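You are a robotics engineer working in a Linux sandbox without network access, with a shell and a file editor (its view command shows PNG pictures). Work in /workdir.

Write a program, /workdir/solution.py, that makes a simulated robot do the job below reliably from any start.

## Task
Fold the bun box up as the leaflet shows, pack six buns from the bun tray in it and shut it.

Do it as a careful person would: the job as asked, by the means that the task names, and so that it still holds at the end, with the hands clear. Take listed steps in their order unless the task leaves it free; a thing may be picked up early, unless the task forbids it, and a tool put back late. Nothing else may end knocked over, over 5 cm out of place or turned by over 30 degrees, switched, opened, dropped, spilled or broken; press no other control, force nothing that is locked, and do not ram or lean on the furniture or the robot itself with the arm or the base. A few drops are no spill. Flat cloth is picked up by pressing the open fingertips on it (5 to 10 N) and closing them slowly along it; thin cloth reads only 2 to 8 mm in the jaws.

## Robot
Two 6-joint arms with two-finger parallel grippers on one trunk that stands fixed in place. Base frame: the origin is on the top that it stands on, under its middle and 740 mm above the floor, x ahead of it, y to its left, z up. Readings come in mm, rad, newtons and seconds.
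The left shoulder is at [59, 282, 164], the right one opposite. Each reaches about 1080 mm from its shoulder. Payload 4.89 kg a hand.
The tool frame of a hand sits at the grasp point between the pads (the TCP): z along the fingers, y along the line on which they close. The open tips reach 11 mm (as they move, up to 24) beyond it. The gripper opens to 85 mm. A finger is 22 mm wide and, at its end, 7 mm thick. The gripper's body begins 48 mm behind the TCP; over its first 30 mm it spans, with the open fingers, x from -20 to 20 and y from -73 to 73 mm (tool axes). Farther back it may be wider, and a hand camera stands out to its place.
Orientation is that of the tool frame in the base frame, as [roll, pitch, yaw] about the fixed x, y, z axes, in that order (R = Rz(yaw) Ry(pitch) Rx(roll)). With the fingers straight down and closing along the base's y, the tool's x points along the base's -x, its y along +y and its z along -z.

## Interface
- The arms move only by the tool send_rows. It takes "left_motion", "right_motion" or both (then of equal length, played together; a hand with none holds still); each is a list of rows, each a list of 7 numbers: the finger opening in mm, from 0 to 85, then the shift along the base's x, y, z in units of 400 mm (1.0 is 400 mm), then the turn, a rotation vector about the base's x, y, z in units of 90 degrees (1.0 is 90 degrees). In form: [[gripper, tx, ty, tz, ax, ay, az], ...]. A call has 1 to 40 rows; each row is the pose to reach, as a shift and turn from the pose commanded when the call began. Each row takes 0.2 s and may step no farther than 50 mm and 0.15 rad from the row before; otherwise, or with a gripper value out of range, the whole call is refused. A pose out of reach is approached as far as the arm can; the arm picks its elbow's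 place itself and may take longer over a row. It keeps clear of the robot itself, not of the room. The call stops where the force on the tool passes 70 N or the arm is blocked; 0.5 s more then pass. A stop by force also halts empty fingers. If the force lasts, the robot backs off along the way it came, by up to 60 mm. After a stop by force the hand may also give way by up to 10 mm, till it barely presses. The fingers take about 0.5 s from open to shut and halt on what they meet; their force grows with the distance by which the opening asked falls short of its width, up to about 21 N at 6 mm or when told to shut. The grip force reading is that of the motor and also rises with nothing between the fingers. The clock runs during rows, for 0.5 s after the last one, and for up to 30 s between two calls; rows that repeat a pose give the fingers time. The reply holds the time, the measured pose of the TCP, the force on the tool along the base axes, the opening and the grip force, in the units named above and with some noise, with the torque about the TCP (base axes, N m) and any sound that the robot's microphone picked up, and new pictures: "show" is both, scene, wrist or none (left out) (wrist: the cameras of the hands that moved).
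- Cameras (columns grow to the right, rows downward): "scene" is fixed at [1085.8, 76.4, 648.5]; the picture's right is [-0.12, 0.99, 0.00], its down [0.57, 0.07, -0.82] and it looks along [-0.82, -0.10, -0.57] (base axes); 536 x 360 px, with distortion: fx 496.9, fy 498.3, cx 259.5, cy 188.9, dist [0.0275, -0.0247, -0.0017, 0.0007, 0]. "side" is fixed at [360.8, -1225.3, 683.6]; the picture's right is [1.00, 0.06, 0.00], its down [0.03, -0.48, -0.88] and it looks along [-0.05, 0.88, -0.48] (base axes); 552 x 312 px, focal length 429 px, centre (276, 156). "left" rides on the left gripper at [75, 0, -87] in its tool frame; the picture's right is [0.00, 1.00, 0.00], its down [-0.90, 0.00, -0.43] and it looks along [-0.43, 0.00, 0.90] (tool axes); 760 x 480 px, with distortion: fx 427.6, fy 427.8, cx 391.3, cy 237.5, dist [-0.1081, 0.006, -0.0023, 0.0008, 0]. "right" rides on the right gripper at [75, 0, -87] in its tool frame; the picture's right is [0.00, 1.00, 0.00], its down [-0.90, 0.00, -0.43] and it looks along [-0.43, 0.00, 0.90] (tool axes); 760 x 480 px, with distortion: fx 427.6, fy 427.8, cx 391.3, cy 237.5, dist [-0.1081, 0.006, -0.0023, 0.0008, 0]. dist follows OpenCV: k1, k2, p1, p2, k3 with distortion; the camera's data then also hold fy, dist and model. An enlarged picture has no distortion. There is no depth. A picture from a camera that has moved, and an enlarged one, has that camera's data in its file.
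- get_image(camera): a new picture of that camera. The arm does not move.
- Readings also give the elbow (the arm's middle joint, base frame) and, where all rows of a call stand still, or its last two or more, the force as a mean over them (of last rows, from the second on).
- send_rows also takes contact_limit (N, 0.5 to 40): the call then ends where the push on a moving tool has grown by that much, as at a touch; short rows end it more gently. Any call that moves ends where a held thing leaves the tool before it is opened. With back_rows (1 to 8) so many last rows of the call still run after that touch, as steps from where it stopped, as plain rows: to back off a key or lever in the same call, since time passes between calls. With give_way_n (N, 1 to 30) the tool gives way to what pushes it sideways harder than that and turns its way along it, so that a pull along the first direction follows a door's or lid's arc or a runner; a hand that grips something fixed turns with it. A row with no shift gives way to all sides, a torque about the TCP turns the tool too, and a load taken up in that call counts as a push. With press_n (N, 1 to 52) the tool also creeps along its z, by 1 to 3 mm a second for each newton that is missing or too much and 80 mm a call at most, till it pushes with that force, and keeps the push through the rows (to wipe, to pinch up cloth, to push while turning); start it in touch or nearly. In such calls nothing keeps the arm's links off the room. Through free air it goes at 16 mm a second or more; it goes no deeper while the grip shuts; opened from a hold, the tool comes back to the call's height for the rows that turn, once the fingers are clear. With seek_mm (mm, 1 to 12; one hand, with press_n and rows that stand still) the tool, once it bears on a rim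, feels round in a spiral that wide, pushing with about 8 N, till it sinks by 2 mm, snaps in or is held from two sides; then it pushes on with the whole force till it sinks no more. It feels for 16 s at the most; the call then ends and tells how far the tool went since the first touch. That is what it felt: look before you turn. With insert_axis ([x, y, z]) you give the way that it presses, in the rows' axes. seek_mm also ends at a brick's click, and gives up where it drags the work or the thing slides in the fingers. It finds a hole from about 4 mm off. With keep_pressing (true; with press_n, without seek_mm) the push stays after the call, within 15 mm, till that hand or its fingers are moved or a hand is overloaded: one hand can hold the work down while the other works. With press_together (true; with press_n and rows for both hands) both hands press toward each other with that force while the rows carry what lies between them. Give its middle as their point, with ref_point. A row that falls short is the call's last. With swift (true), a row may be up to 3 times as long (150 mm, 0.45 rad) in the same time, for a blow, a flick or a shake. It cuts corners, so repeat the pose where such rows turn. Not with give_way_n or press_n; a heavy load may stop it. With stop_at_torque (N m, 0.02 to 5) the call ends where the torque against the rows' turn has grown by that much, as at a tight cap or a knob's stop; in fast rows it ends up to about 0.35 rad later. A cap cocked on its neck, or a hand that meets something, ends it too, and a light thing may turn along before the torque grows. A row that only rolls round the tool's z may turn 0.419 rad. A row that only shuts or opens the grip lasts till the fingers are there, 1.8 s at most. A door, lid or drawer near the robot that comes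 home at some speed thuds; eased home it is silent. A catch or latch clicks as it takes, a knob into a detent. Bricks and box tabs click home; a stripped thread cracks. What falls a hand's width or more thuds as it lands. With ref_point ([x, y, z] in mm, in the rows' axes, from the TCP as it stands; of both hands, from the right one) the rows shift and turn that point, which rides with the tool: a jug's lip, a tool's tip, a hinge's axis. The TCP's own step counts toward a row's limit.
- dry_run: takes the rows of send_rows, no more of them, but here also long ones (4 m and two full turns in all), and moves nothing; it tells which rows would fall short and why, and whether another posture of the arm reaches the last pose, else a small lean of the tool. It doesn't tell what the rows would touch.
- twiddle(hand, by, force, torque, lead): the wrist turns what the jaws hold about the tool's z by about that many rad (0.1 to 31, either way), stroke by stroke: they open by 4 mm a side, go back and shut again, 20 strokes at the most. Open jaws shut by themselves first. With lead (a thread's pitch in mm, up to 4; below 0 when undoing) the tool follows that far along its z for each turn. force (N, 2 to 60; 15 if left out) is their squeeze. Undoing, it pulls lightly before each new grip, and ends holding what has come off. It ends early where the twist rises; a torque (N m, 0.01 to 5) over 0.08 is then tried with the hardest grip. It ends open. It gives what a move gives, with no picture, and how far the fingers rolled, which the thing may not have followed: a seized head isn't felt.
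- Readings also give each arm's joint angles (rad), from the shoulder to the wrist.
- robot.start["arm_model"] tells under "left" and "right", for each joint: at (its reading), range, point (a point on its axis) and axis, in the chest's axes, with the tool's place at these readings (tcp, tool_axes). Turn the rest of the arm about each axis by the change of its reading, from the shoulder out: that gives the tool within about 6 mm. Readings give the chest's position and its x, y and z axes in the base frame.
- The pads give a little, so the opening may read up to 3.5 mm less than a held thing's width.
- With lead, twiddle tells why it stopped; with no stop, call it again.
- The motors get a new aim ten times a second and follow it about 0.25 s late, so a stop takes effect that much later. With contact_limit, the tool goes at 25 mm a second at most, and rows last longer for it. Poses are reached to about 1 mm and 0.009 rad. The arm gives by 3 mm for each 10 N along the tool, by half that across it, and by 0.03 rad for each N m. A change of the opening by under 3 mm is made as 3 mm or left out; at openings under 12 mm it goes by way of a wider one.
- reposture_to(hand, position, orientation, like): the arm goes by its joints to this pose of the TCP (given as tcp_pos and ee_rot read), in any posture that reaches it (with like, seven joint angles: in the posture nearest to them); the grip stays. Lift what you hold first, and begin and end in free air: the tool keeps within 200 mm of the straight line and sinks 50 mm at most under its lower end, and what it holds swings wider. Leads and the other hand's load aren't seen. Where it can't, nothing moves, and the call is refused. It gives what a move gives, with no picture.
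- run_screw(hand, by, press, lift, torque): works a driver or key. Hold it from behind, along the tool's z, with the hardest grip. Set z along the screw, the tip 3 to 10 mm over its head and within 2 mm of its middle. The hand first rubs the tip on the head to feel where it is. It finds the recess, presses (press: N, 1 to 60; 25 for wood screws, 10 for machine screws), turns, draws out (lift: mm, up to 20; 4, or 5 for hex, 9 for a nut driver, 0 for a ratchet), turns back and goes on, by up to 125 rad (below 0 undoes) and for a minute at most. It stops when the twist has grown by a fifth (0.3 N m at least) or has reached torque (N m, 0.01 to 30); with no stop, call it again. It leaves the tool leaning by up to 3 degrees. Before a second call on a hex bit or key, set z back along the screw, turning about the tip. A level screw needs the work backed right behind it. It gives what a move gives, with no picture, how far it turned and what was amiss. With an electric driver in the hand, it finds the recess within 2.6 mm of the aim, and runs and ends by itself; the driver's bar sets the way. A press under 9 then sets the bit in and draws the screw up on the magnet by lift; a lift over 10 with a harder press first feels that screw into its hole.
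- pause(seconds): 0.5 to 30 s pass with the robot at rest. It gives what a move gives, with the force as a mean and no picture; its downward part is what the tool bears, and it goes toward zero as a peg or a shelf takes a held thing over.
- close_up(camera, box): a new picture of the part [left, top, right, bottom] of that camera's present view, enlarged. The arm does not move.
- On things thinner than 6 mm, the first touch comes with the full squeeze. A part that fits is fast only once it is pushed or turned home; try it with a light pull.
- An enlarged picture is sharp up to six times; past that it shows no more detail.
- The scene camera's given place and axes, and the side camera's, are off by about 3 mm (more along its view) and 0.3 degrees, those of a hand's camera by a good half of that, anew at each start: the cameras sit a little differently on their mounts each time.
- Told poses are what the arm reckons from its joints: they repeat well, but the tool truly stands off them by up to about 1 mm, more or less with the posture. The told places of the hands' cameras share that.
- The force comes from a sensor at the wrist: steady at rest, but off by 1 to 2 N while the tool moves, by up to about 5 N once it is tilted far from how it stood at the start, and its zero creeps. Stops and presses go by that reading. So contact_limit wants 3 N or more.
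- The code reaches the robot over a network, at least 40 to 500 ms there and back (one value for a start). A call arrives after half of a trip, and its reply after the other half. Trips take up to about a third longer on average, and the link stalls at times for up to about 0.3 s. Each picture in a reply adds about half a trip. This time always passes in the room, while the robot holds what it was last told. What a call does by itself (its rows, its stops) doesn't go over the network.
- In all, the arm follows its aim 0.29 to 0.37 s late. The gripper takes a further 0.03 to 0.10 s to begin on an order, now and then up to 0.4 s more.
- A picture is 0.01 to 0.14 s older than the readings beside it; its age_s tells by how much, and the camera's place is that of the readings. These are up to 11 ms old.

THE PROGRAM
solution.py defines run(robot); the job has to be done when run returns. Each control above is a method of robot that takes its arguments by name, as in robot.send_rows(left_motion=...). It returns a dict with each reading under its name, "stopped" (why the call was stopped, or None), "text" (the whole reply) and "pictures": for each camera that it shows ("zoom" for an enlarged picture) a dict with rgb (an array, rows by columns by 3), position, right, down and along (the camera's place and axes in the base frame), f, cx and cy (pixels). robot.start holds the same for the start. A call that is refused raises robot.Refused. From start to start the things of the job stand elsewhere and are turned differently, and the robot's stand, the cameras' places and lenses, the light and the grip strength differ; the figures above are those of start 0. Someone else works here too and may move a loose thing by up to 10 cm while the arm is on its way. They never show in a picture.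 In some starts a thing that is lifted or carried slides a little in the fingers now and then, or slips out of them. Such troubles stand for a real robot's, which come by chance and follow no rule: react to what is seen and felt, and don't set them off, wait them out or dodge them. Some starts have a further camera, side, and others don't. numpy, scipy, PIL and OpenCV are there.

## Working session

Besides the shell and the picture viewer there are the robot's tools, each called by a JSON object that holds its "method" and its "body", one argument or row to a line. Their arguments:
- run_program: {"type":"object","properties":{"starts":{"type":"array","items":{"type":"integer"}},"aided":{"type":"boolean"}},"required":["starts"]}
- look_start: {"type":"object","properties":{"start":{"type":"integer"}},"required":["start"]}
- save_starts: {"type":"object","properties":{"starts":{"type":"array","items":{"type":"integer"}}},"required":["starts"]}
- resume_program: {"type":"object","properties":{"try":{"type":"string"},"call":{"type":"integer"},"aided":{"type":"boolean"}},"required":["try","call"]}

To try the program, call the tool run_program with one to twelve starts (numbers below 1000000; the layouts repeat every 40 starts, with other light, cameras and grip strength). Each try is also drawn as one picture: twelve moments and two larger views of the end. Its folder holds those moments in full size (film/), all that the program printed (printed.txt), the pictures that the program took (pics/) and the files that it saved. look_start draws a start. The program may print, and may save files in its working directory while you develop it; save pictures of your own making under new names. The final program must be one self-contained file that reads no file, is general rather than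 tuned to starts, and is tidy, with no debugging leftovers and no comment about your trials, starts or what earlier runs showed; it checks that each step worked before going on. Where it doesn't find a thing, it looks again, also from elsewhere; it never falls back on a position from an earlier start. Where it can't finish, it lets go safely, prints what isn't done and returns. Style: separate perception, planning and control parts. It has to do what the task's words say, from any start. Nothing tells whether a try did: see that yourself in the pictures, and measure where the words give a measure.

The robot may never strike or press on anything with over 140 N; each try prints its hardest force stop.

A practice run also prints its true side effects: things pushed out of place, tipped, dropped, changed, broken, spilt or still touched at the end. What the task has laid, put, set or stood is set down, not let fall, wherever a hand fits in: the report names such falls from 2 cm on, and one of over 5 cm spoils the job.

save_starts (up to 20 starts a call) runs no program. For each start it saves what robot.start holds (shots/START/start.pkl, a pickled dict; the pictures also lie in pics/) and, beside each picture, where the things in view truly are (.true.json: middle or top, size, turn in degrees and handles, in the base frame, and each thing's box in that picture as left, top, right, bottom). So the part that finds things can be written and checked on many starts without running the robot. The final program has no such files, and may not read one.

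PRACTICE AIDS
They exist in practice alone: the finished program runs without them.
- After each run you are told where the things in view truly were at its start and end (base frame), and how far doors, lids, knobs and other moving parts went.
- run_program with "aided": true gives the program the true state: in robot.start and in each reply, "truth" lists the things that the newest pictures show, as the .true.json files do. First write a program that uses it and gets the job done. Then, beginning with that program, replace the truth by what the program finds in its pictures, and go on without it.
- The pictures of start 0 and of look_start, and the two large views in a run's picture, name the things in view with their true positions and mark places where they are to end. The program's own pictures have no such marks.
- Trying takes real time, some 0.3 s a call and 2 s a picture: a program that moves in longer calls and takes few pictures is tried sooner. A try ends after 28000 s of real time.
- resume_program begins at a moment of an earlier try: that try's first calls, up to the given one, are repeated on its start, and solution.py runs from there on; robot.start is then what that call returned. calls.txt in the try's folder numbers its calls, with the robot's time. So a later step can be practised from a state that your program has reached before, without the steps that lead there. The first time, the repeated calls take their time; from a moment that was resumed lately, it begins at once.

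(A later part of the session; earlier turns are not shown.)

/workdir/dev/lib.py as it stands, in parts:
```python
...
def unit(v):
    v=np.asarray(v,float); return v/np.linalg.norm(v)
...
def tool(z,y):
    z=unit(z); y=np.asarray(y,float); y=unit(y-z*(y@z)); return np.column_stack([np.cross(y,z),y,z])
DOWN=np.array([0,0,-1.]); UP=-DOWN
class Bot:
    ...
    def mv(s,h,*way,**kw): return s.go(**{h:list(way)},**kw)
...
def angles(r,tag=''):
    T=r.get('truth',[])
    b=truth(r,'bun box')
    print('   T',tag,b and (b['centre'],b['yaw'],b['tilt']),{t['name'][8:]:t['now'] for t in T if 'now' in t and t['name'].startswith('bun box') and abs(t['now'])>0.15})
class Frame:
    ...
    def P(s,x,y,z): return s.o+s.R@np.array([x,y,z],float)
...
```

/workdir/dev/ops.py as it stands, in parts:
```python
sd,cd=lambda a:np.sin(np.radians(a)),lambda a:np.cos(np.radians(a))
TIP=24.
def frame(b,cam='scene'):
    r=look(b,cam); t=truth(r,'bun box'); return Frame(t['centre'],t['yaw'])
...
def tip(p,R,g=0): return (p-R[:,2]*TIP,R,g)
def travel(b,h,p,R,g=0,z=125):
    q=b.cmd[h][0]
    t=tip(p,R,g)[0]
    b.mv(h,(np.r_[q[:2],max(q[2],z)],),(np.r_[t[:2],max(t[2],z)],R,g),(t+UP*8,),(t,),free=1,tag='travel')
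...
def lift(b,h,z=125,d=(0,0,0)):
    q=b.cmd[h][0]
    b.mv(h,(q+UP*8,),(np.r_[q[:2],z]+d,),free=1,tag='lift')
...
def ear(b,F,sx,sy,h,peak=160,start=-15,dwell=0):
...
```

```bash
cd /workdir && ls && cat dev/lib.py && cat dev/ops.py && ls dev runs
```

```text
__pycache__
dev
last
mk
pics
runs
shots
solution.py
start0
tmp
import time,builtins
_t0=time.time()
_log=open('log.txt','w')
def print(*a): builtins.print(*a,file=_log,flush=True)
import numpy as np
import cv2
from scipy.spatial.transform import Rotation as Rot

def unit(v):
    v=np.asarray(v,float); return v/np.linalg.norm(v)
def rotv(axis,deg):
    return Rot.from_rotvec(unit(axis)*np.radians(deg)).as_matrix()
def tool(z,y):
    z=unit(z); y=np.asarray(y,float); y=unit(y-z*(y@z)); return np.column_stack([np.cross(y,z),y,z])
DOWN=np.array([0,0,-1.]); UP=-DOWN

class Bot:
    def __init__(s,robot):
        s.r=robot; s.last=robot.start; s.grip={}; s.cmd={}
        for h in('left','right'):
            s.grip[h]=min(85,max(0,s.last[h+'_finger_gap'])); s.cmd[h]=s.pose(h)
    def pose(s,h):
        return np.array(s.last[h+'_tcp_pos'],float),Rot.from_euler('xyz',s.last[h+'_ee_rot']).as_matrix()
    def force(s,h): return np.array(s.last[h+'_force'])
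    def sync(s,h): s.cmd[h]=s.pose(h)
    def interp(s,h,way,step,turn):
        p0,R0=s.cmd[h]; g0=s.grip[h]; out=[]
        for w in way:
            p,R,g=(list(w)+[None,None])[:3]
            p=p0 if p is None else np.asarray(p,float); R=R0 if R is None else R; g=g0 if g is None else g
            rv=Rot.from_matrix(R@R0.T).as_rotvec()
            n=max(1,int(np.ceil(max(np.linalg.norm(p-p0)/step,np.linalg.norm(rv)/turn)-1e-6)))
            for i in range(1,n+1):
                out.append((p0+(p-p0)*i/n,Rot.from_rotvec(rv*i/n).as_matrix()@R0,g))
            p0,R0,g0=p,R,g
        return out
    def rows(s,h,pts):
        p0,R0=s.cmd[h]
        return [[float(g)]+list(map(float,(p-p0)/400))+list(map(float,Rot.from_matrix(R@R0.T).as_rotvec()/(np.pi/2))) for p,R,g in pts]
    def go(s,left=None,right=None,step=45,turn=0.14,tag='',free=0,**kw):
        paths={h:s.interp(h,w,step,turn) for h,w in(('left',left),('right',right)) if w}
        n=max(len(v) for v in paths.values())
        for v in paths.values(): v+= [v[-1]]*(n-len(v))
        i=0
        while i<n:
            m=min(40,n-i)
            for h,v in paths.items():
                for j in range(1,m):
                    if Rot.from_matrix(v[i+j][1]@s.cmd[h][1].T).magnitude()>2.6: m=j;break
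            k=dict(kw)
            if i+m<n: k.pop('show',None)
            s.last=r=s.r.send_rows(**{h+'_motion':s.rows(h,v[i:i+m]) for h,v in paths.items()},**k)
            for h,v in paths.items():
                s.cmd[h]=v[i+m-1][:2]; s.grip[h]=v[i+m-1][2]
                if r['stopped'] or 'press_n' in kw or 'give_way_n' in kw: s.sync(h)
                elif free:
                    p,R=s.pose(h); s.cmd[h]=(s.cmd[h][0]+free*(p-s.cmd[h][0]),s.cmd[h][1] if free<1 else R)
            i+=m
            if r['stopped']: break
        for h in paths: s.say(h,tag,paths[h][-1])
        return r
    def mv(s,h,*way,**kw): return s.go(**{h:list(way)},**kw)
    def say(s,h,tag='',goal=None):
        r=s.last;p,R=s.pose(h)
        e='' if goal is None else f"err {np.round(p-goal[0],1)} {np.degrees(Rot.from_matrix(R@goal[1].T).magnitude()):.1f}deg"
        extra=[l for l in r['text'].split('\n') if not l.startswith(('left_','right_','chest','clock','left joints','right joints','stops so far'))]
        print(f"[{r['clock']:.0f}|{time.time()-_t0:.0f}] {tag} {h[0]} p{np.round(p,1)} {e} F{r[h+'_force']} gap {r[h+'_finger_gap']}/{r[h+'_finger_force']}",(r['stopped'] or '')[:90],' | '.join(l for l in extra if l!=r['stopped'])[:300])
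def truth(r,name):
    for t in r.get('truth',[]):
        if t['name']==name: return t
def angles(r,tag=''):
    T=r.get('truth',[])
    b=truth(r,'bun box')
    print('   T',tag,b and (b['centre'],b['yaw'],b['tilt']),{t['name'][8:]:t['now'] for t in T if 'now' in t and t['name'].startswith('bun box') and abs(t['now'])>0.15})
class Frame:
    def __init__(s,c,yaw):
        a=np.radians(yaw); s.o=np.array([c[0],c[1],0.]); s.yaw=yaw
        s.R=np.array([[np.cos(a),-np.sin(a),0],[np.sin(a),np.cos(a),0],[0,0,1]]); s.x,s.y=s.R[:,0],s.R[:,1]
    def P(s,x,y,z): return s.o+s.R@np.array([x,y,z],float)
    def V(s,x,y,z): return s.R@np.array([x,y,z],float)
    def loc(s,p): return s.R.T@(np.asarray(p)-s.o)
def look(b,cam='scene'):
    r=b.r.get_image(camera=cam); angles(r,cam); return r
sd,cd=lambda a:np.sin(np.radians(a)),lambda a:np.cos(np.radians(a))
TIP=24.
def frame(b,cam='scene'):
    r=look(b,cam); t=truth(r,'bun box'); return Frame(t['centre'],t['yaw'])
def nearest(b,h,R):
    R2=R@rotv([0,0,1],180); c=tool(DOWN,[0,1,0])
    return R if np.trace(R@c.T)>=np.trace(R2@c.T) else R2
def tip(p,R,g=0): return (p-R[:,2]*TIP,R,g)
def travel(b,h,p,R,g=0,z=125):
    q=b.cmd[h][0]
    t=tip(p,R,g)[0]
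    b.mv(h,(np.r_[q[:2],max(q[2],z)],),(np.r_[t[:2],max(t[2],z)],R,g),(t+UP*8,),(t,),free=1,tag='travel')
def hold(b,h,p,R,n=25):
    travel(b,h,p+UP*6,R)
    b.mv(h,*[(None,)]*4,press_n=n,keep_pressing=True,tag='hold')
def lift(b,h,z=125,d=(0,0,0)):
    q=b.cmd[h][0]
    b.mv(h,(q+UP*8,),(np.r_[q[:2],z]+d,),free=1,tag='lift')
def find_edge(b,h,edge,out,R,half):
    """returns the leading lower corner of the finger at touch with the edge"""
    o=R[:,2]*TIP-out*half
    travel(b,h,edge+out*(half+7)+UP*4,R)
    b.mv(h,(edge+out*7-UP*2.5-o,),contact_limit=3,step=3,tag='table')
    p=b.pose(h)[0]
    b.mv(h,(p-out*16,),contact_limit=4,step=2,tag='edge')
    c=b.pose(h)[0]+o; c[2]=p[2]+o[2]
    print('   edge found',(c-edge)@out,c[2])
    return c,o
def side(b,F,sg,h,peak=146,narrow=True,dwell=10):
    out=F.x*sg
    R=nearest(b,h,tool(DOWN,F.y if narrow else F.x)); half=11 if narrow else 7
    c,o=find_edge(b,h,F.P(sg*150,0,0),out,R,half)
    H=c-out*50.5+UP*1.3
    pre=2.5
    def pt(a,r): return H+r*(out*cd(a)+UP*sd(a))+1.3*(out*sd(a)-UP*cd(a))-o
    way=[(pt(0,50.5-pre),),(None,)]+[(pt(a,50.5-pre-min(a,90)/90*1.0),) for a in np.r_[4,8,np.linspace(14,peak,23)]]
    b.mv(h,*way,(None,),step=6,tag='arc',show='scene');angles(b.last)
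    if dwell: b.r.pause(seconds=dwell)
    b.mv(h,(pt(peak,47)+UP*30,),step=6);lift(b,h)
def ear(b,F,sx,sy,h,peak=160,start=-15,dwell=0):
    R=nearest(b,h,tool(DOWN,F.x))
    H=F.P(sx*99,sy*71,0); u=F.y*sy; v=-F.x*sx
    def pt(a,r=40,z=9):
        d=u*cd(a)+v*sd(a); n=u*sd(a)-v*cd(a)
        ext=11*abs(n@R[:,0])+7*abs(n@R[:,1])
        return H+d*r+n*(1.5+ext)+UP*z
    if start is not None: travel(b,h,pt(start-20),R)
    else: start=40
    b.mv(h,*[tip(pt(a),R) for a in np.linspace(start-10,peak,18)],(None,),step=9,tag='ear',show='scene');angles(b.last)
    if dwell: b.r.pause(seconds=dwell)
    b.mv(h,*[tip(pt(a),R) for a in np.linspace(peak,30,7)],(None,),step=15,show='scene');angles(b.last,f'rel {peak} {dwell}')
dev:
e1.py
e2.py
e3.py
e4.py
lib.py
ops.py

runs:
003_start0
004_start16
005_start8
006_start6
007_start6
008_start6
009_start6
010_start6
011_start6
012_start6
013_start6
014_start6
015_start6
016_start6
```

```bash
cd /workdir && cat dev/e4.py && cat runs/016_start6/log.txt | cut -c1-260 && cat runs/016_start6/calls.txt | cut -c1-120 && ls runs/016_start6/pics runs/016_start6/film
```

```text
def run(robot):
    b=Bot(robot)
    t=truth(robot.start,'bun box'); F=Frame(t['centre'],t['yaw'])
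    b.mv('right',(F.P(-170,0,200),))
    hold(b,'left',F.P(60,0,0),nearest(b,'left',tool(F.V(-0.15,0,-1),F.x)))
    side(b,F,-1,'right',146,dwell=10)
    F=frame(b)
    lift(b,'left',d=F.x*100)
    hold(b,'right',F.P(-50,0,0),nearest(b,'right',tool(F.V(0.15,0,-1),F.x)))
    side(b,F,1,'left',146,dwell=30)
    F=frame(b)
    ear(b,F,1,-1,'left',120); ear(b,F,1,-1,'left',120,None,3);ear(b,F,1,-1,'left',120,None,10);ear(b,F,1,-1,'left',120,None,30);ear(b,F,1,-1,'left',150,None,5)
    lift(b,'left')
    ear(b,F,1,1,'left',160); lift(b,'left',d=F.x*60)
[2|2]  r p[ 337.4 -264.8  199.8] err [-0.6  0.2 -0.2] 0.3deg F[-0.3, 0.4, -0.5] gap 85.1/0.1  
[6|4] travel l p[333.8 -31.5  30.1] err [-0.1 -0.1  0.4] 0.2deg F[0.1, -0.1, 0.6] gap 0.0/25.9  
[8|6] hold l p[334.6 -32.3  26.2] err [ 0.8 -0.8 -3.9] 0.1deg F[-4.1, 9.0, 23.9] gap 0.0/23.6  
[12|11] travel r p[ 338.  -263.1   27.9] err [ 0.1 -0.1 -0.1] 0.1deg F[0.0, 0.3, -0.1] gap 0.0/27.2  
[13|13] table r p[ 338.3 -263.    24.3] err [ 0.4 -0.   2.8] 0.1deg F[-0.3, 0.6, -0.4] gap 0.0/27.3 stopped in row 3 (right hand): the force on the tool changed by as much as was asked; the  
[15|15] edge r p[ 338.  -257.2   24.3] err [ -0.  -10.2   0. ] 0.0deg F[0.2, -0.9, -0.2] gap 0.0/23.8 stopped in row 6 (right hand): the force on the tool changed by as much as was asked; the  
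   edge found 1.2276533736784876 0.3000000000000007
[21|25] arc r p[ 336.4 -169.1   55.9] err [-0.1 -0.6  2.9] 0.2deg F[-1.1, -2.0, 8.8] gap 0.0/23.7  
   T  ([336.0, -96.0, 2.0], 91.0, 0) {'left side': 142.3, 'left back ear': -15.0, 'left front ear': -15.0}
[33|40]  r p[ 336.4 -168.3   82.9] err [-0.1  0.2 -0.1] 0.0deg F[-0.2, -0.1, -1.1] gap 0.0/27.4  
[34|42] lift r p[ 336.  -168.4  125. ] err [-0.5  0.1  0. ] 0.1deg F[-0.2, -0.1, -0.8] gap 0.0/27.3  
   T scene ([336.0, -97.0, 2.0], 91.0, 0) {'left side': 85.0, 'left back ear': -7.7}
[36|44] lift l p[332.   66.2 116.4] err [-0.9 -1.5 -8.6] 0.2deg F[0.3, 0.5, 0.5] gap 0.0/26.0  
[40|48] travel r p[ 337.2 -151.2   29.9] err [ 0.3 -0.6  0.2] 0.4deg F[-0.1, 0.1, -0.1] gap 0.0/28.0  
[42|50] hold r p[ 337.3 -150.    26.6] err [ 0.1  1.2 -3.3] 0.1deg F[-5.1, -5.0, 24.1] gap 0.0/23.6  
[46|57] travel l p[333.2  71.6  28.2] err [0.1 0.6 0.2] 0.3deg F[0.0, -0.1, 0.6] gap 0.0/26.6  
[47|61] table l p[333.1  71.6  23.9] err [0.  0.6 2.4] 0.1deg F[0.4, -0.1, 0.7] gap 0.0/25.7 stopped in row 3 (left hand): the force on the tool changed by as much as was asked; the c 
[49|63] edge l p[333.5  65.2  23.8] err [ 0.1  9.6 -0.1] 0.1deg F[0.0, 1.6, 0.1] gap 0.0/23.7 stopped in row 5 (left hand): the force on the tool changed by as much as was asked; the c 
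   edge found 1.21892717045986 -0.10000000000000142
[55|74] arc l p[335.4 -25.4  57.8] err [ 0.4 -1.9  5.2] 0.6deg F[-0.3, -1.2, 11.0] gap 0.0/24.2  
   T  ([336.0, -96.0, 1.0], 91.0, 0) {'right side': 141.1, 'left side': 85.0, 'right front ear': -12.8, 'right back ear': -12.8, 'left back ear': -7.7, 'left front ear': -7.7}
[87|114]  l p[334.7 -23.7  82.7] err [-0.3 -0.2  0.1] 0.2deg F[0.5, -0.1, 0.0] gap 0.0/25.9  
[88|115] lift l p[334.7 -23.4 125.1] err [-0.3  0.1  0.1] 0.1deg F[0.1, -0.3, 0.1] gap 0.0/26.1  
   T scene ([337.0, -95.0, 2.0], 91.0, 0) {'left side': 85.0, 'right side': 84.7, 'left back ear': -7.7, 'left front ear': -7.7, 'right back ear': -5.2}
[92|121] travel l p[430.4  39.9  32.9] err [-0.3  0.2 -0.1] 0.4deg F[-0.1, -0.4, 0.2] gap 0.0/26.5  
[97|129] ear l p[405.7 -33.1  35.7] err [6.1 3.7 2.7] 1.3deg F[15.0, 14.9, 6.4] gap 0.0/26.5  
   T  ([307.0, -138.0, 3.0], 94.0, 1) {'right front ear': 14.2, 'front wall': -3.8, 'left side': 84.8, 'wall top': 2.6, 'right side': 109.5, 'left front ear': -7.7, 'inner wall': 1.0, 'back wall': 1.0}
[99|133]  l p[448.   -2.9  32.9] err [ 0.4 -0.2 -0.1] 0.5deg F[-0.3, -0.3, 0.2] gap 0.0/26.3  
   T rel 120 0 ([309.0, -139.0, 2.0], 92.0, 0) {'right front ear': 2.9, 'left side': 84.8, 'wall top': 0.3, 'left front ear': -7.7, 'right side': 84.7, 'inner wall': 1.0}
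[104|141] ear l p[405.2 -33.   34.6] err [5.6 3.8 1.6] 1.1deg F[14.5, 14.0, 2.3] gap 0.0/26.1  
   T  ([307.0, -140.0, 2.0], 92.0, 0) {'right front ear': 16.6, 'left side': 84.8, 'right side': 96.7, 'wall top': 0.3, 'left front ear': -7.7, 'inner wall': 1.0}
[110|149]  l p[447.7  -2.8  32.8] err [ 0.1 -0.1 -0.2] 0.5deg F[-0.4, -0.3, -0.3] gap 0.0/26.0  
   T rel 120 3 ([309.0, -140.0, 2.0], 92.0, 0) {'right front ear': 6.0, 'left side': 84.8, 'wall top': 0.3, 'left front ear': -7.7, 'right side': 84.7, 'inner wall': 1.0}
[114|157] ear l p[404.3 -33.5  34.6] err [4.7 3.3 1.6] 1.0deg F[13.6, 12.9, 2.1] gap 0.0/26.4  
   T  ([308.0, -140.0, 2.0], 92.0, 0) {'right front ear': 16.9, 'left side': 84.8, 'right side': 96.6, 'wall top': 0.3, 'left front ear': -7.7, 'inner wall': 1.0}
[127|177]  l p[447.6  -2.8  33.2] err [ 0.  -0.1  0.2] 0.5deg F[-0.3, -0.1, -0.1] gap 0.0/26.2  
   T rel 120 10 ([309.0, -140.0, 2.0], 92.0, 0) {'right front ear': 7.3, 'left side': 84.7, 'wall top': 0.3, 'right side': 84.7, 'left front ear': -7.7, 'inner wall': 1.0}
[132|185] ear l p[403.8 -33.3  34.4] err [4.2 3.5 1.4] 1.0deg F[12.8, 11.9, 2.1] gap 0.0/26.5  
   T  ([308.0, -140.0, 2.0], 92.0, 0) {'right front ear': 17.3, 'left side': 84.7, 'right side': 96.4, 'wall top': 0.3, 'left front ear': -7.7, 'inner wall': 1.0}
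[165|226]  l p[448.2  -3.2  33.2] err [ 0.6 -0.5  0.2] 0.5deg F[-0.5, -0.2, 0.2] gap 0.0/26.3  
   T rel 120 30 ([308.0, -140.0, 2.0], 92.0, 0) {'right front ear': 7.8, 'left side': 84.7, 'wall top': 0.4, 'right side': 84.7, 'left front ear': -7.7, 'inner wall': 1.0}
[169|235] ear l p[381.3 -27.   34.6] err [ 2.6 -0.4  1.6] 0.5deg F[8.3, 0.5, 2.7] gap 0.0/26.4  
   T  ([308.0, -140.0, 2.0], 92.0, 0) {'right front ear': 10.9, 'right side': 96.4, 'left side': 84.7, 'wall top': 0.4, 'left front ear': -7.7, 'inner wall': 1.0}
[177|249]  l p[448.4  -2.8  33. ] err [ 0.8 -0.1  0. ] 0.4deg F[0.1, -0.1, -0.1] gap 0.0/26.2  
   T rel 150 5 ([311.0, -141.0, 2.0], 90.0, 0) {'right front ear': 8.0, 'left side': 84.7, 'right side': 84.7, 'left front ear': -7.7, 'inner wall': 0.9}
[179|251] lift l p[448.4  -2.8 125.3] err [ 0.8 -0.1  0.3] 0.5deg F[-0.3, 0.0, 0.2] gap 0.0/26.5  
[181|255] travel l p[238.2  36.4  32.7] err [-0.5  0.1 -0.3] 0.2deg F[-0.1, 0.2, 0.5] gap 0.0/26.5  
[186|263] ear l p[298.4 -21.8  33.3] err [ 0.2 -0.3  0.3] 0.2deg F[-0.2, 0.3, 0.8] gap 0.0/26.2  
   T  ([330.0, -155.0, 2.0], 82.0, 0) {'right back ear': 1.2, 'right side': 85.2, 'left side': 84.5, 'right front ear': 7.7, 'left front ear': -7.7}
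[190|269]  l p[223.1  -7.1  32.8] err [-0.2 -0.4 -0.2] 0.2deg F[-0.3, -0.7, 0.0] gap 0.0/26.8  
   T rel 160 0 ([329.0, -155.0, 2.0], 82.0, 0) {'right back ear': 1.5, 'right side': 84.8, 'left side': 84.5, 'right front ear': 7.6}
[191|271] lift l p[222.4  53.4 125.2] err [0.2 0.1 0.2] 0.4deg F[-0.8, 0.3, 0.0] gap 0.0/26.1  
1 2.3 s send_rows
2 6.2 s send_rows
3 7.7 s send_rows
4 11.7 s send_rows
5 13.0 s send_rows
6 14.7 s send_rows
7 21.0 s send_rows
8 31.6 s pause
9 33.3 s send_rows
10 34.4 s send_rows
11 34.5 s get_image
12 36.4 s send_rows
13 40.3 s send_rows
14 41.8 s send_rows
15 45.7 s send_rows
16 47.1 s send_rows
17 48.8 s send_rows
18 55.1 s send_rows
19 85.7 s pause
20 87.4 s send_rows
21 88.5 s send_rows
22 88.5 s get_image
23 92.5 s send_rows
24 97.0 s send_rows
25 99.3 s send_rows
26 103.8 s send_rows
27 107.4 s pause
28 109.7 s send_rows
29 114.3 s send_rows
30 124.9 s pause
31 127.2 s send_rows
32 131.7 s send_rows
33 162.3 s pause
34 164.6 s send_rows
35 169.2 s send_rows
36 174.7 s pause
37 177.4 s send_rows
38 178.8 s send_rows
39 181.3 s send_rows
40 186.4 s send_rows
41 189.6 s send_rows
42 191.1 s send_rows
runs/016_start6/film:
00_0s.png
01_12s.png
02_34s.png
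03_46s.png
04_86s.png
05_97s.png
06_110s.png
07_125s.png
08_132s.png
09_165s.png
10_186s.png
11_191s.png

runs/016_start6/pics:
000_left.json
000_left.png
000_right.json
000_right.png
000_scene.json
000_scene.png
000_side.json
000_side.png
009_scene.json
009_scene.png
014_scene.json
014_scene.png
023_scene.json
023_scene.png
028_scene.json
028_scene.png
030_scene.json
030_scene.png
031_scene.json
031_scene.png
032_scene.json
032_scene.png
034_scene.json
034_scene.png
035_scene.json
035_scene.png
038_scene.json
038_scene.png
039_scene.json
039_scene.png
042_scene.json
042_scene.png
043_scene.json
043_scene.png
045_scene.json
045_scene.png
048_scene.json
048_scene.png
049_scene.json
049_scene.png
```

View /workdir/runs/016_start6/film.png

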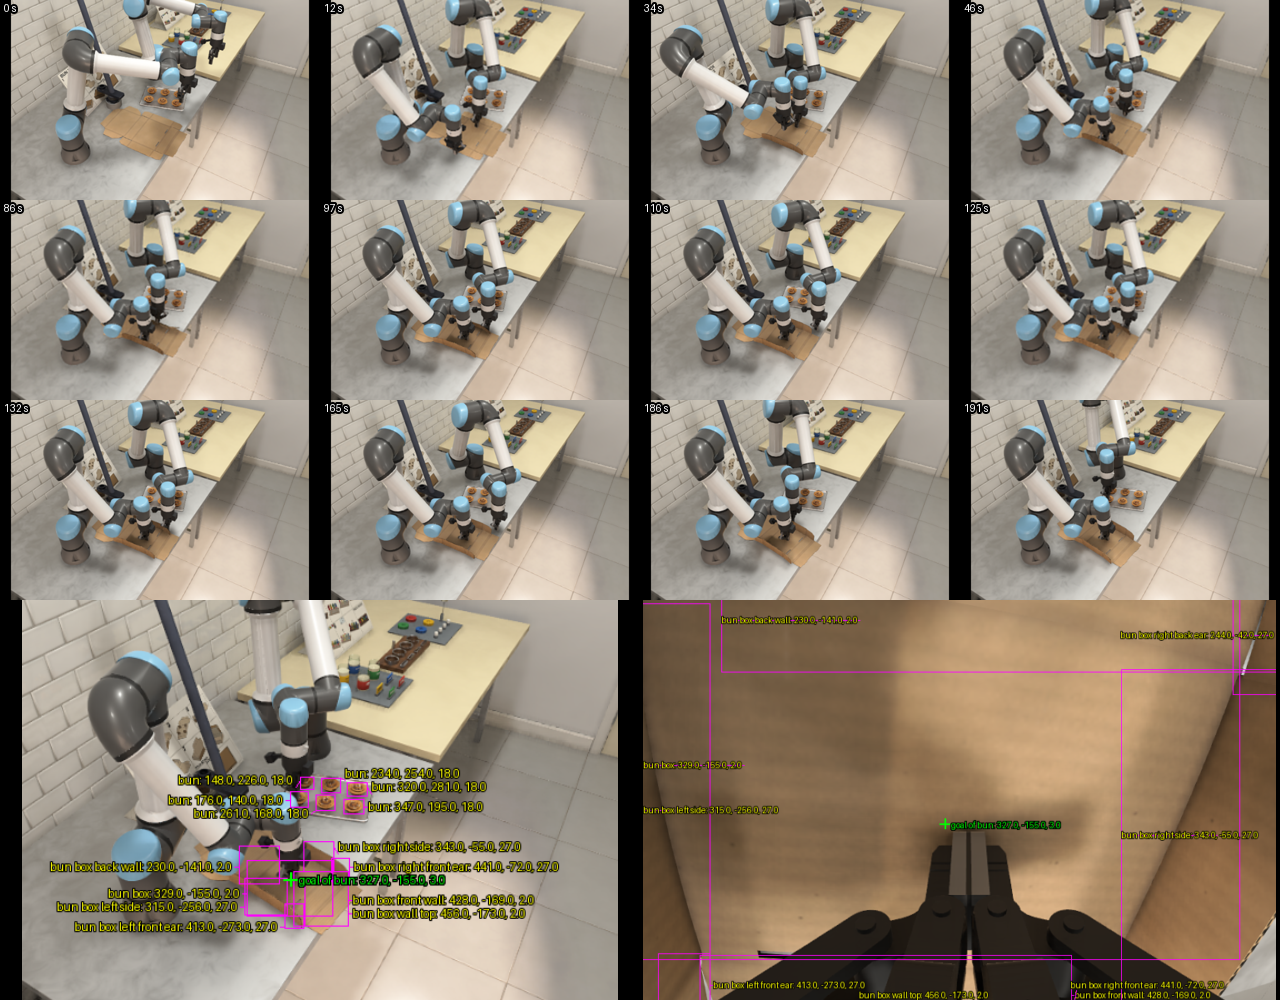

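```bash
cd /workdir && ls tmp | head -80 && python - <<'E'
import re
s=open('dev/lib.py').read()
s=s.replace("""F{r[h+'_force']} gap""","""F{r[h+'_force']} O{r[('left' if h=='right' else 'right')+'_force']} gap""")
open('dev/lib.py','w').write(s)
s=open('dev/ops.py').read()
s=s[:s.index('def ear(')]+'''def ear(b,F,sx,sy,h,peak=155,dwell=10,stops=()):
    H=F.P(sx*99,sy*71,0); u=F.y*sy; v=-F.x*sx
    def pt(a,r=38,z=9):
        d=u*cd(a)+v*sd(a); n=u*sd(a)-v*cd(a)
        z_=unit(DOWN-n*0.1); x=-n; R=tool(z_,np.cross(z_,x))
        return tip(H+d*r+n*(1.5+11)+UP*z,R)
    p,R,_=pt(-35)
    travel(b,h,p+R[:,2]*TIP,R)
    a0=-35
    for a1 in list(stops)+[peak]:
        b.mv(h,*[pt(a) for a in np.linspace(a0,a1,int((a1-a0)/7.5)+2)[1:]],(None,),(None,),step=9,tag=f'ear {a1}',show='scene');angles(b.last); a0=a1
    if dwell: b.r.pause(seconds=dwell)
    b.mv(h,*[pt(a) for a in np.linspace(peak,peak-40,6)],(pt(peak-40)[0]+UP*60,),step=15,show='scene');angles(b.last,f'rel {peak} {dwell}')
'''
open('dev/ops.py','w').write(s)
E
cat > dev/e5.py <<'E'
def run(robot):
    b=Bot(robot)
    F=frame(b)
    ear(b,F,1,-1,'left',155,stops=(20,50,90,120)); lift(b,'left'); F=frame(b)
    ear(b,F,1,1,'left',155); lift(b,'left',d=F.x*60); F=frame(b)
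E
./mk dev/lib.py dev/ops.py dev/e5.py
```

```text
geo.py
m.png
m2.png
mont.py
vis.py
```

{"method": "resume_program", "body": {
  "try": "016_start6",
  "call": 22,
  "aided": true
}}

```text
start 6: the program ran to its end; ended at 133 s after 18 calls; force stops 0; side effects: bun box is still touched; picture: runs/017_start6/film.png
truly, at the start (base frame, mm): bun box middle [335.0, -95.0, 2.0], turned 91.0 degrees; bun middle [320.0, 281.0, 18.0], turned -164.0 degrees; bun box inside top [334.0, -95.0, 3.0], turned 91.0 degrees; bun middle [261.0, 168.0, 18.0], turned 129.0 degrees; bun middle [148.0, 226.0, 18.0], turned -72.0 degrees; bun middle [234.0, 254.0, 18.0], turned 62.0 degrees; bun middle [347.0, 195.0, 18.0], turned -97.0 degrees; bun middle [176.0, 140.0, 18.0], turned -5.0 degrees; bun box right front ear middle [433.0, 32.0, 2.0], turned to -0.0 degrees (shut 90.0, open 0.0); bun box wall top middle [464.0, -92.0, 2.0], turned to -0.0 degrees (shut 90.0, open 0.0); bun box inner wall middle [492.0, -92.0, 2.0], turned to -0.0 degrees (shut 90.0, open 0.0); bun box front wall middle [435.0, -93.0, 2.0], turned to -0.0 degrees (shut 90.0, open 0.0); bun box right side middle [333.0, 29.0, 2.0], turned to 0.0 degrees (shut 90.0, open 0.0); bun box left front ear middle [438.0, -217.0, 2.0], turned to -0.0 degrees (shut 90.0, open 0.0); bun box right back ear middle [233.0, 27.0, 2.0], turned to 0.0 degrees (shut 90.0, open 0.0); bun box back wall middle [236.0, -97.0, 2.0], turned to -0.0 degrees (shut 90.0, open 0.0)
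truly, at the end (base frame, mm): bun box middle [337.0, -95.0, 2.0], turned 91.0 degrees; bun middle [320.0, 281.0, 18.0], turned -164.0 degrees; bun box inside top [335.0, -95.0, 3.0], turned 91.0 degrees; bun middle [261.0, 168.0, 18.0], turned 129.0 degrees; bun middle [148.0, 226.0, 18.0], turned -72.0 degrees; bun middle [234.0, 254.0, 18.0], turned 62.0 degrees; bun middle [347.0, 195.0, 18.0], turned -97.0 degrees; bun middle [176.0, 140.0, 18.0], turned -5.0 degrees; bun box left side middle [340.0, -196.0, 27.0], turned to 84.9 degrees (shut 90.0, open 0.0); bun box left back ear middle [241.0, -202.0, 27.0], turned to -7.7 degrees (shut 90.0, open 0.0); bun box left front ear middle [439.0, -197.0, 27.0], turned to -7.7 degrees (shut 90.0, open 0.0); bun box back wall middle [237.0, -97.0, 2.0], turned to 0.1 degrees (shut 90.0, open 0.0); bun box front wall middle [437.0, -92.0, 2.0], turned to 0.0 degrees (shut 90.0, open 0.0); bun box wall top middle [466.0, -91.0, 2.0], turned to -0.0 degrees (shut 90.0, open 0.0); bun box right side middle [334.0, 7.0, 27.0], turned to 84.6 degrees (shut 90.0, open 0.0); bun box inner wall middle [494.0, -91.0, 2.0], turned to -0.0 degrees (shut 90.0, open 0.0)
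truly, parts that move: bun box right front ear turns from 90 (shut) to 0 (open) degrees: -0 at the start, -16.6 to -0 on the way, -5.2 at the end; bun box wall top turns from 90 (shut) to 0 (open) degrees: -0 at the start, -0 to -0 on the way, -0 at the end; bun box inner wall turns from 90 (shut) to 0 (open) degrees: -0 at the start, -0 to -0 on the way, -0 at the end; bun box front wall turns from 90 (shut) to 0 (open) degrees: -0 at the start, -0 to -0 on the way, 0 at the end; bun box right side turns from 90 (shut) to 0 (open) degrees: 0 at the start, 0 to 142.1 on the way, 84.6 at the end; bun box left front ear turns from 90 (shut) to 0 (open) degrees: -0 at the start, -20 to -0 on the way, -7.7 at the end; bun box right back ear turns from 90 (shut) to 0 (open) degrees: 0 at the start, -16.6 to 0.1 on the way, -5.2 at the end; bun box back wall turns from 90 (shut) to 0 (open) degrees: -0 at the start, -0 to 0.1 on the way, 0.1 at the end
```

```bash
cd /workdir && cat $(./last)/log.txt | cut -c1-280
```

```text
   T scene ([337.0, -95.0, 2.0], 91.0, 0) {'left side': 85.0, 'right side': 84.7, 'left back ear': -7.7, 'left front ear': -7.7, 'right back ear': -5.2}
[93|115] travel l p[411.4  27.  125.4] err [-16.9 -12.6  92.5] 25.3deg F[0.4, -0.1, 0.2] O[-2.5, -2.0, 23.4] gap 0.0/26.1  left hand out of reach, approached as far as the arm can: row 18 (row 18: joint 6 at its end (1 is at the shoulder); short by 9.0 mm and 0.175 rad)
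[94|116] ear 20 l p[411.3  27.2 124.4] err [-35.7  20.3  91.5] 80.4deg F[0.1, 0.2, -0.2] O[-2.3, -2.0, 23.3] gap 0.0/25.9  left hand out of reach, approached as far as the arm can: row 1 (row 1: joint 6 at its end (1 is at the shoulder); short by 8.0 mm and 0.052 rad)
   T  ([337.0, -95.0, 2.0], 91.0, 0) {'left side': 85.0, 'right front ear': -5.2, 'left back ear': -7.7, 'left front ear': -7.7, 'right side': 84.7}
[95|118] ear 50 l p[410.   25.  124.6] err [-32.4  38.7  91.7] 110.0deg F[0.4, 0.2, 0.1] O[-2.3, -2.1, 23.3] gap 0.0/25.9  left hand out of reach, approached as far as the arm can: row 1 (row 1: joint 6 at its end (1 is at the shoulder); short by 3.0 mm and 0.105 rad)
   T  ([337.0, -95.0, 2.0], 91.0, 0) {'left side': 85.0, 'right front ear': -5.2, 'left back ear': -7.7, 'left front ear': -7.7, 'right side': 84.7}
[96|119] ear 90 l p[409.7  24.1 123.8] err [-12.1  56.6  90.9] 149.8deg F[0.3, 0.1, 0.4] O[-2.2, -1.8, 23.1] gap 0.0/26.2  left hand out of reach, approached as far as the arm can: row 1 (row 1: joint 6 at its end (1 is at the shoulder); short by 4.0 mm and 0.122 rad)
   T  ([337.0, -95.0, 2.0], 91.0, 0) {'left side': 85.0, 'right front ear': -5.2, 'left back ear': -7.7, 'left front ear': -7.7, 'right side': 84.7}
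[97|121] ear 120 l p[408.7  22.2 124. ] err [ 7.8 57.4 91.1] 179.8deg F[0.4, 0.1, 0.2] O[-2.4, -1.9, 23.1] gap 0.0/26.7  left hand out of reach, approached as far as the arm can: row 1 (row 1: joint 6 at its end (1 is at the shoulder); short by 3.0 mm and 0.105 rad)
   T  ([337.0, -95.0, 2.0], 91.0, 0) {'left side': 85.0, 'right front ear': -5.2, 'left back ear': -7.7, 'left front ear': -7.7, 'right side': 84.7}
[98|122] ear 155 l p[407.8  21.9 124.1] err [29.2 46.7 91.2] 145.7deg F[0.7, -0.2, 0.4] O[-2.3, -1.9, 23.2] gap 0.0/26.0  left hand out of reach, approached as far as the arm can: row 1 (row 1: joint 6 at its end (1 is at the shoulder); short by 4.0 mm and 0.122 rad)
   T  ([337.0, -95.0, 2.0], 91.0, 0) {'left side': 85.0, 'right front ear': -5.2, 'left back ear': -7.7, 'left front ear': -7.7, 'right side': 84.7}
[111|137]  l p[433.2  11.3 184.3] err [28.8 46.8 91.4] 145.7deg F[0.0, 0.1, -0.3] O[-2.2, -3.3, 23.5] gap 0.0/26.0  
   T rel 155 10 ([337.0, -95.0, 2.0], 91.0, 0) {'left side': 84.9, 'left back ear': -7.7, 'left front ear': -7.7, 'right side': 84.7, 'right front ear': -5.2}
[112|138] lift l p[433.4  11.3 216.1] err [29.  46.8 91.1] 145.7deg F[0.0, 0.0, -0.4] O[-2.0, -2.8, 23.6] gap 0.0/26.8  
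   T scene ([337.0, -95.0, 2.0], 91.0, 0) {'left side': 84.9, 'left back ear': -7.7, 'left front ear': -7.7, 'right side': 84.7}
[114|142] travel l p[370.3  18.4 186.8] err [129.2 -17.9 153.9] 91.4deg F[0.4, 0.3, 0.0] O[-2.1, -3.0, 23.6] gap 0.0/26.2  left hand out of reach, approached as far as the arm can: row 7 (row 7: joint 6 at its end (1 is at the shoulder); short by 6.0 mm and 0.07 rad)
[118|147] ear 155 l p[407.5  27.8 185.6] err [114.6  54.1 152.7] 40.3deg F[-0.4, -0.1, -0.3] O[-1.9, -2.7, 23.7] gap 0.0/26.1  
   T  ([337.0, -95.0, 2.0], 91.0, 0) {'left side': 84.9, 'left back ear': -7.7, 'left front ear': -7.7, 'right side': 84.7, 'right front ear': -5.2}
[131|162]  l p[381.3  16.8 245.2] err [113.7  54.7 152.3] 40.2deg F[0.0, 0.4, -0.4] O[-1.6, -2.4, 23.4] gap 0.0/26.4  
   T rel 155 10 ([337.0, -95.0, 2.0], 91.0, 0) {'left side': 84.9, 'left back ear': -7.7, 'left front ear': -7.7, 'right side': 84.6}
[133|163] lift l p[380.5  76.5 277.7] err [114.   54.4 152.7] 40.2deg F[0.0, 0.0, 0.1] O[-2.8, -3.5, 26.3] gap 0.0/25.6  
   T scene ([337.0, -95.0, 2.0], 91.0, 0) {'left side': 84.9, 'left back ear': -7.7, 'left front ear': -7.7, 'right side': 84.6}
```

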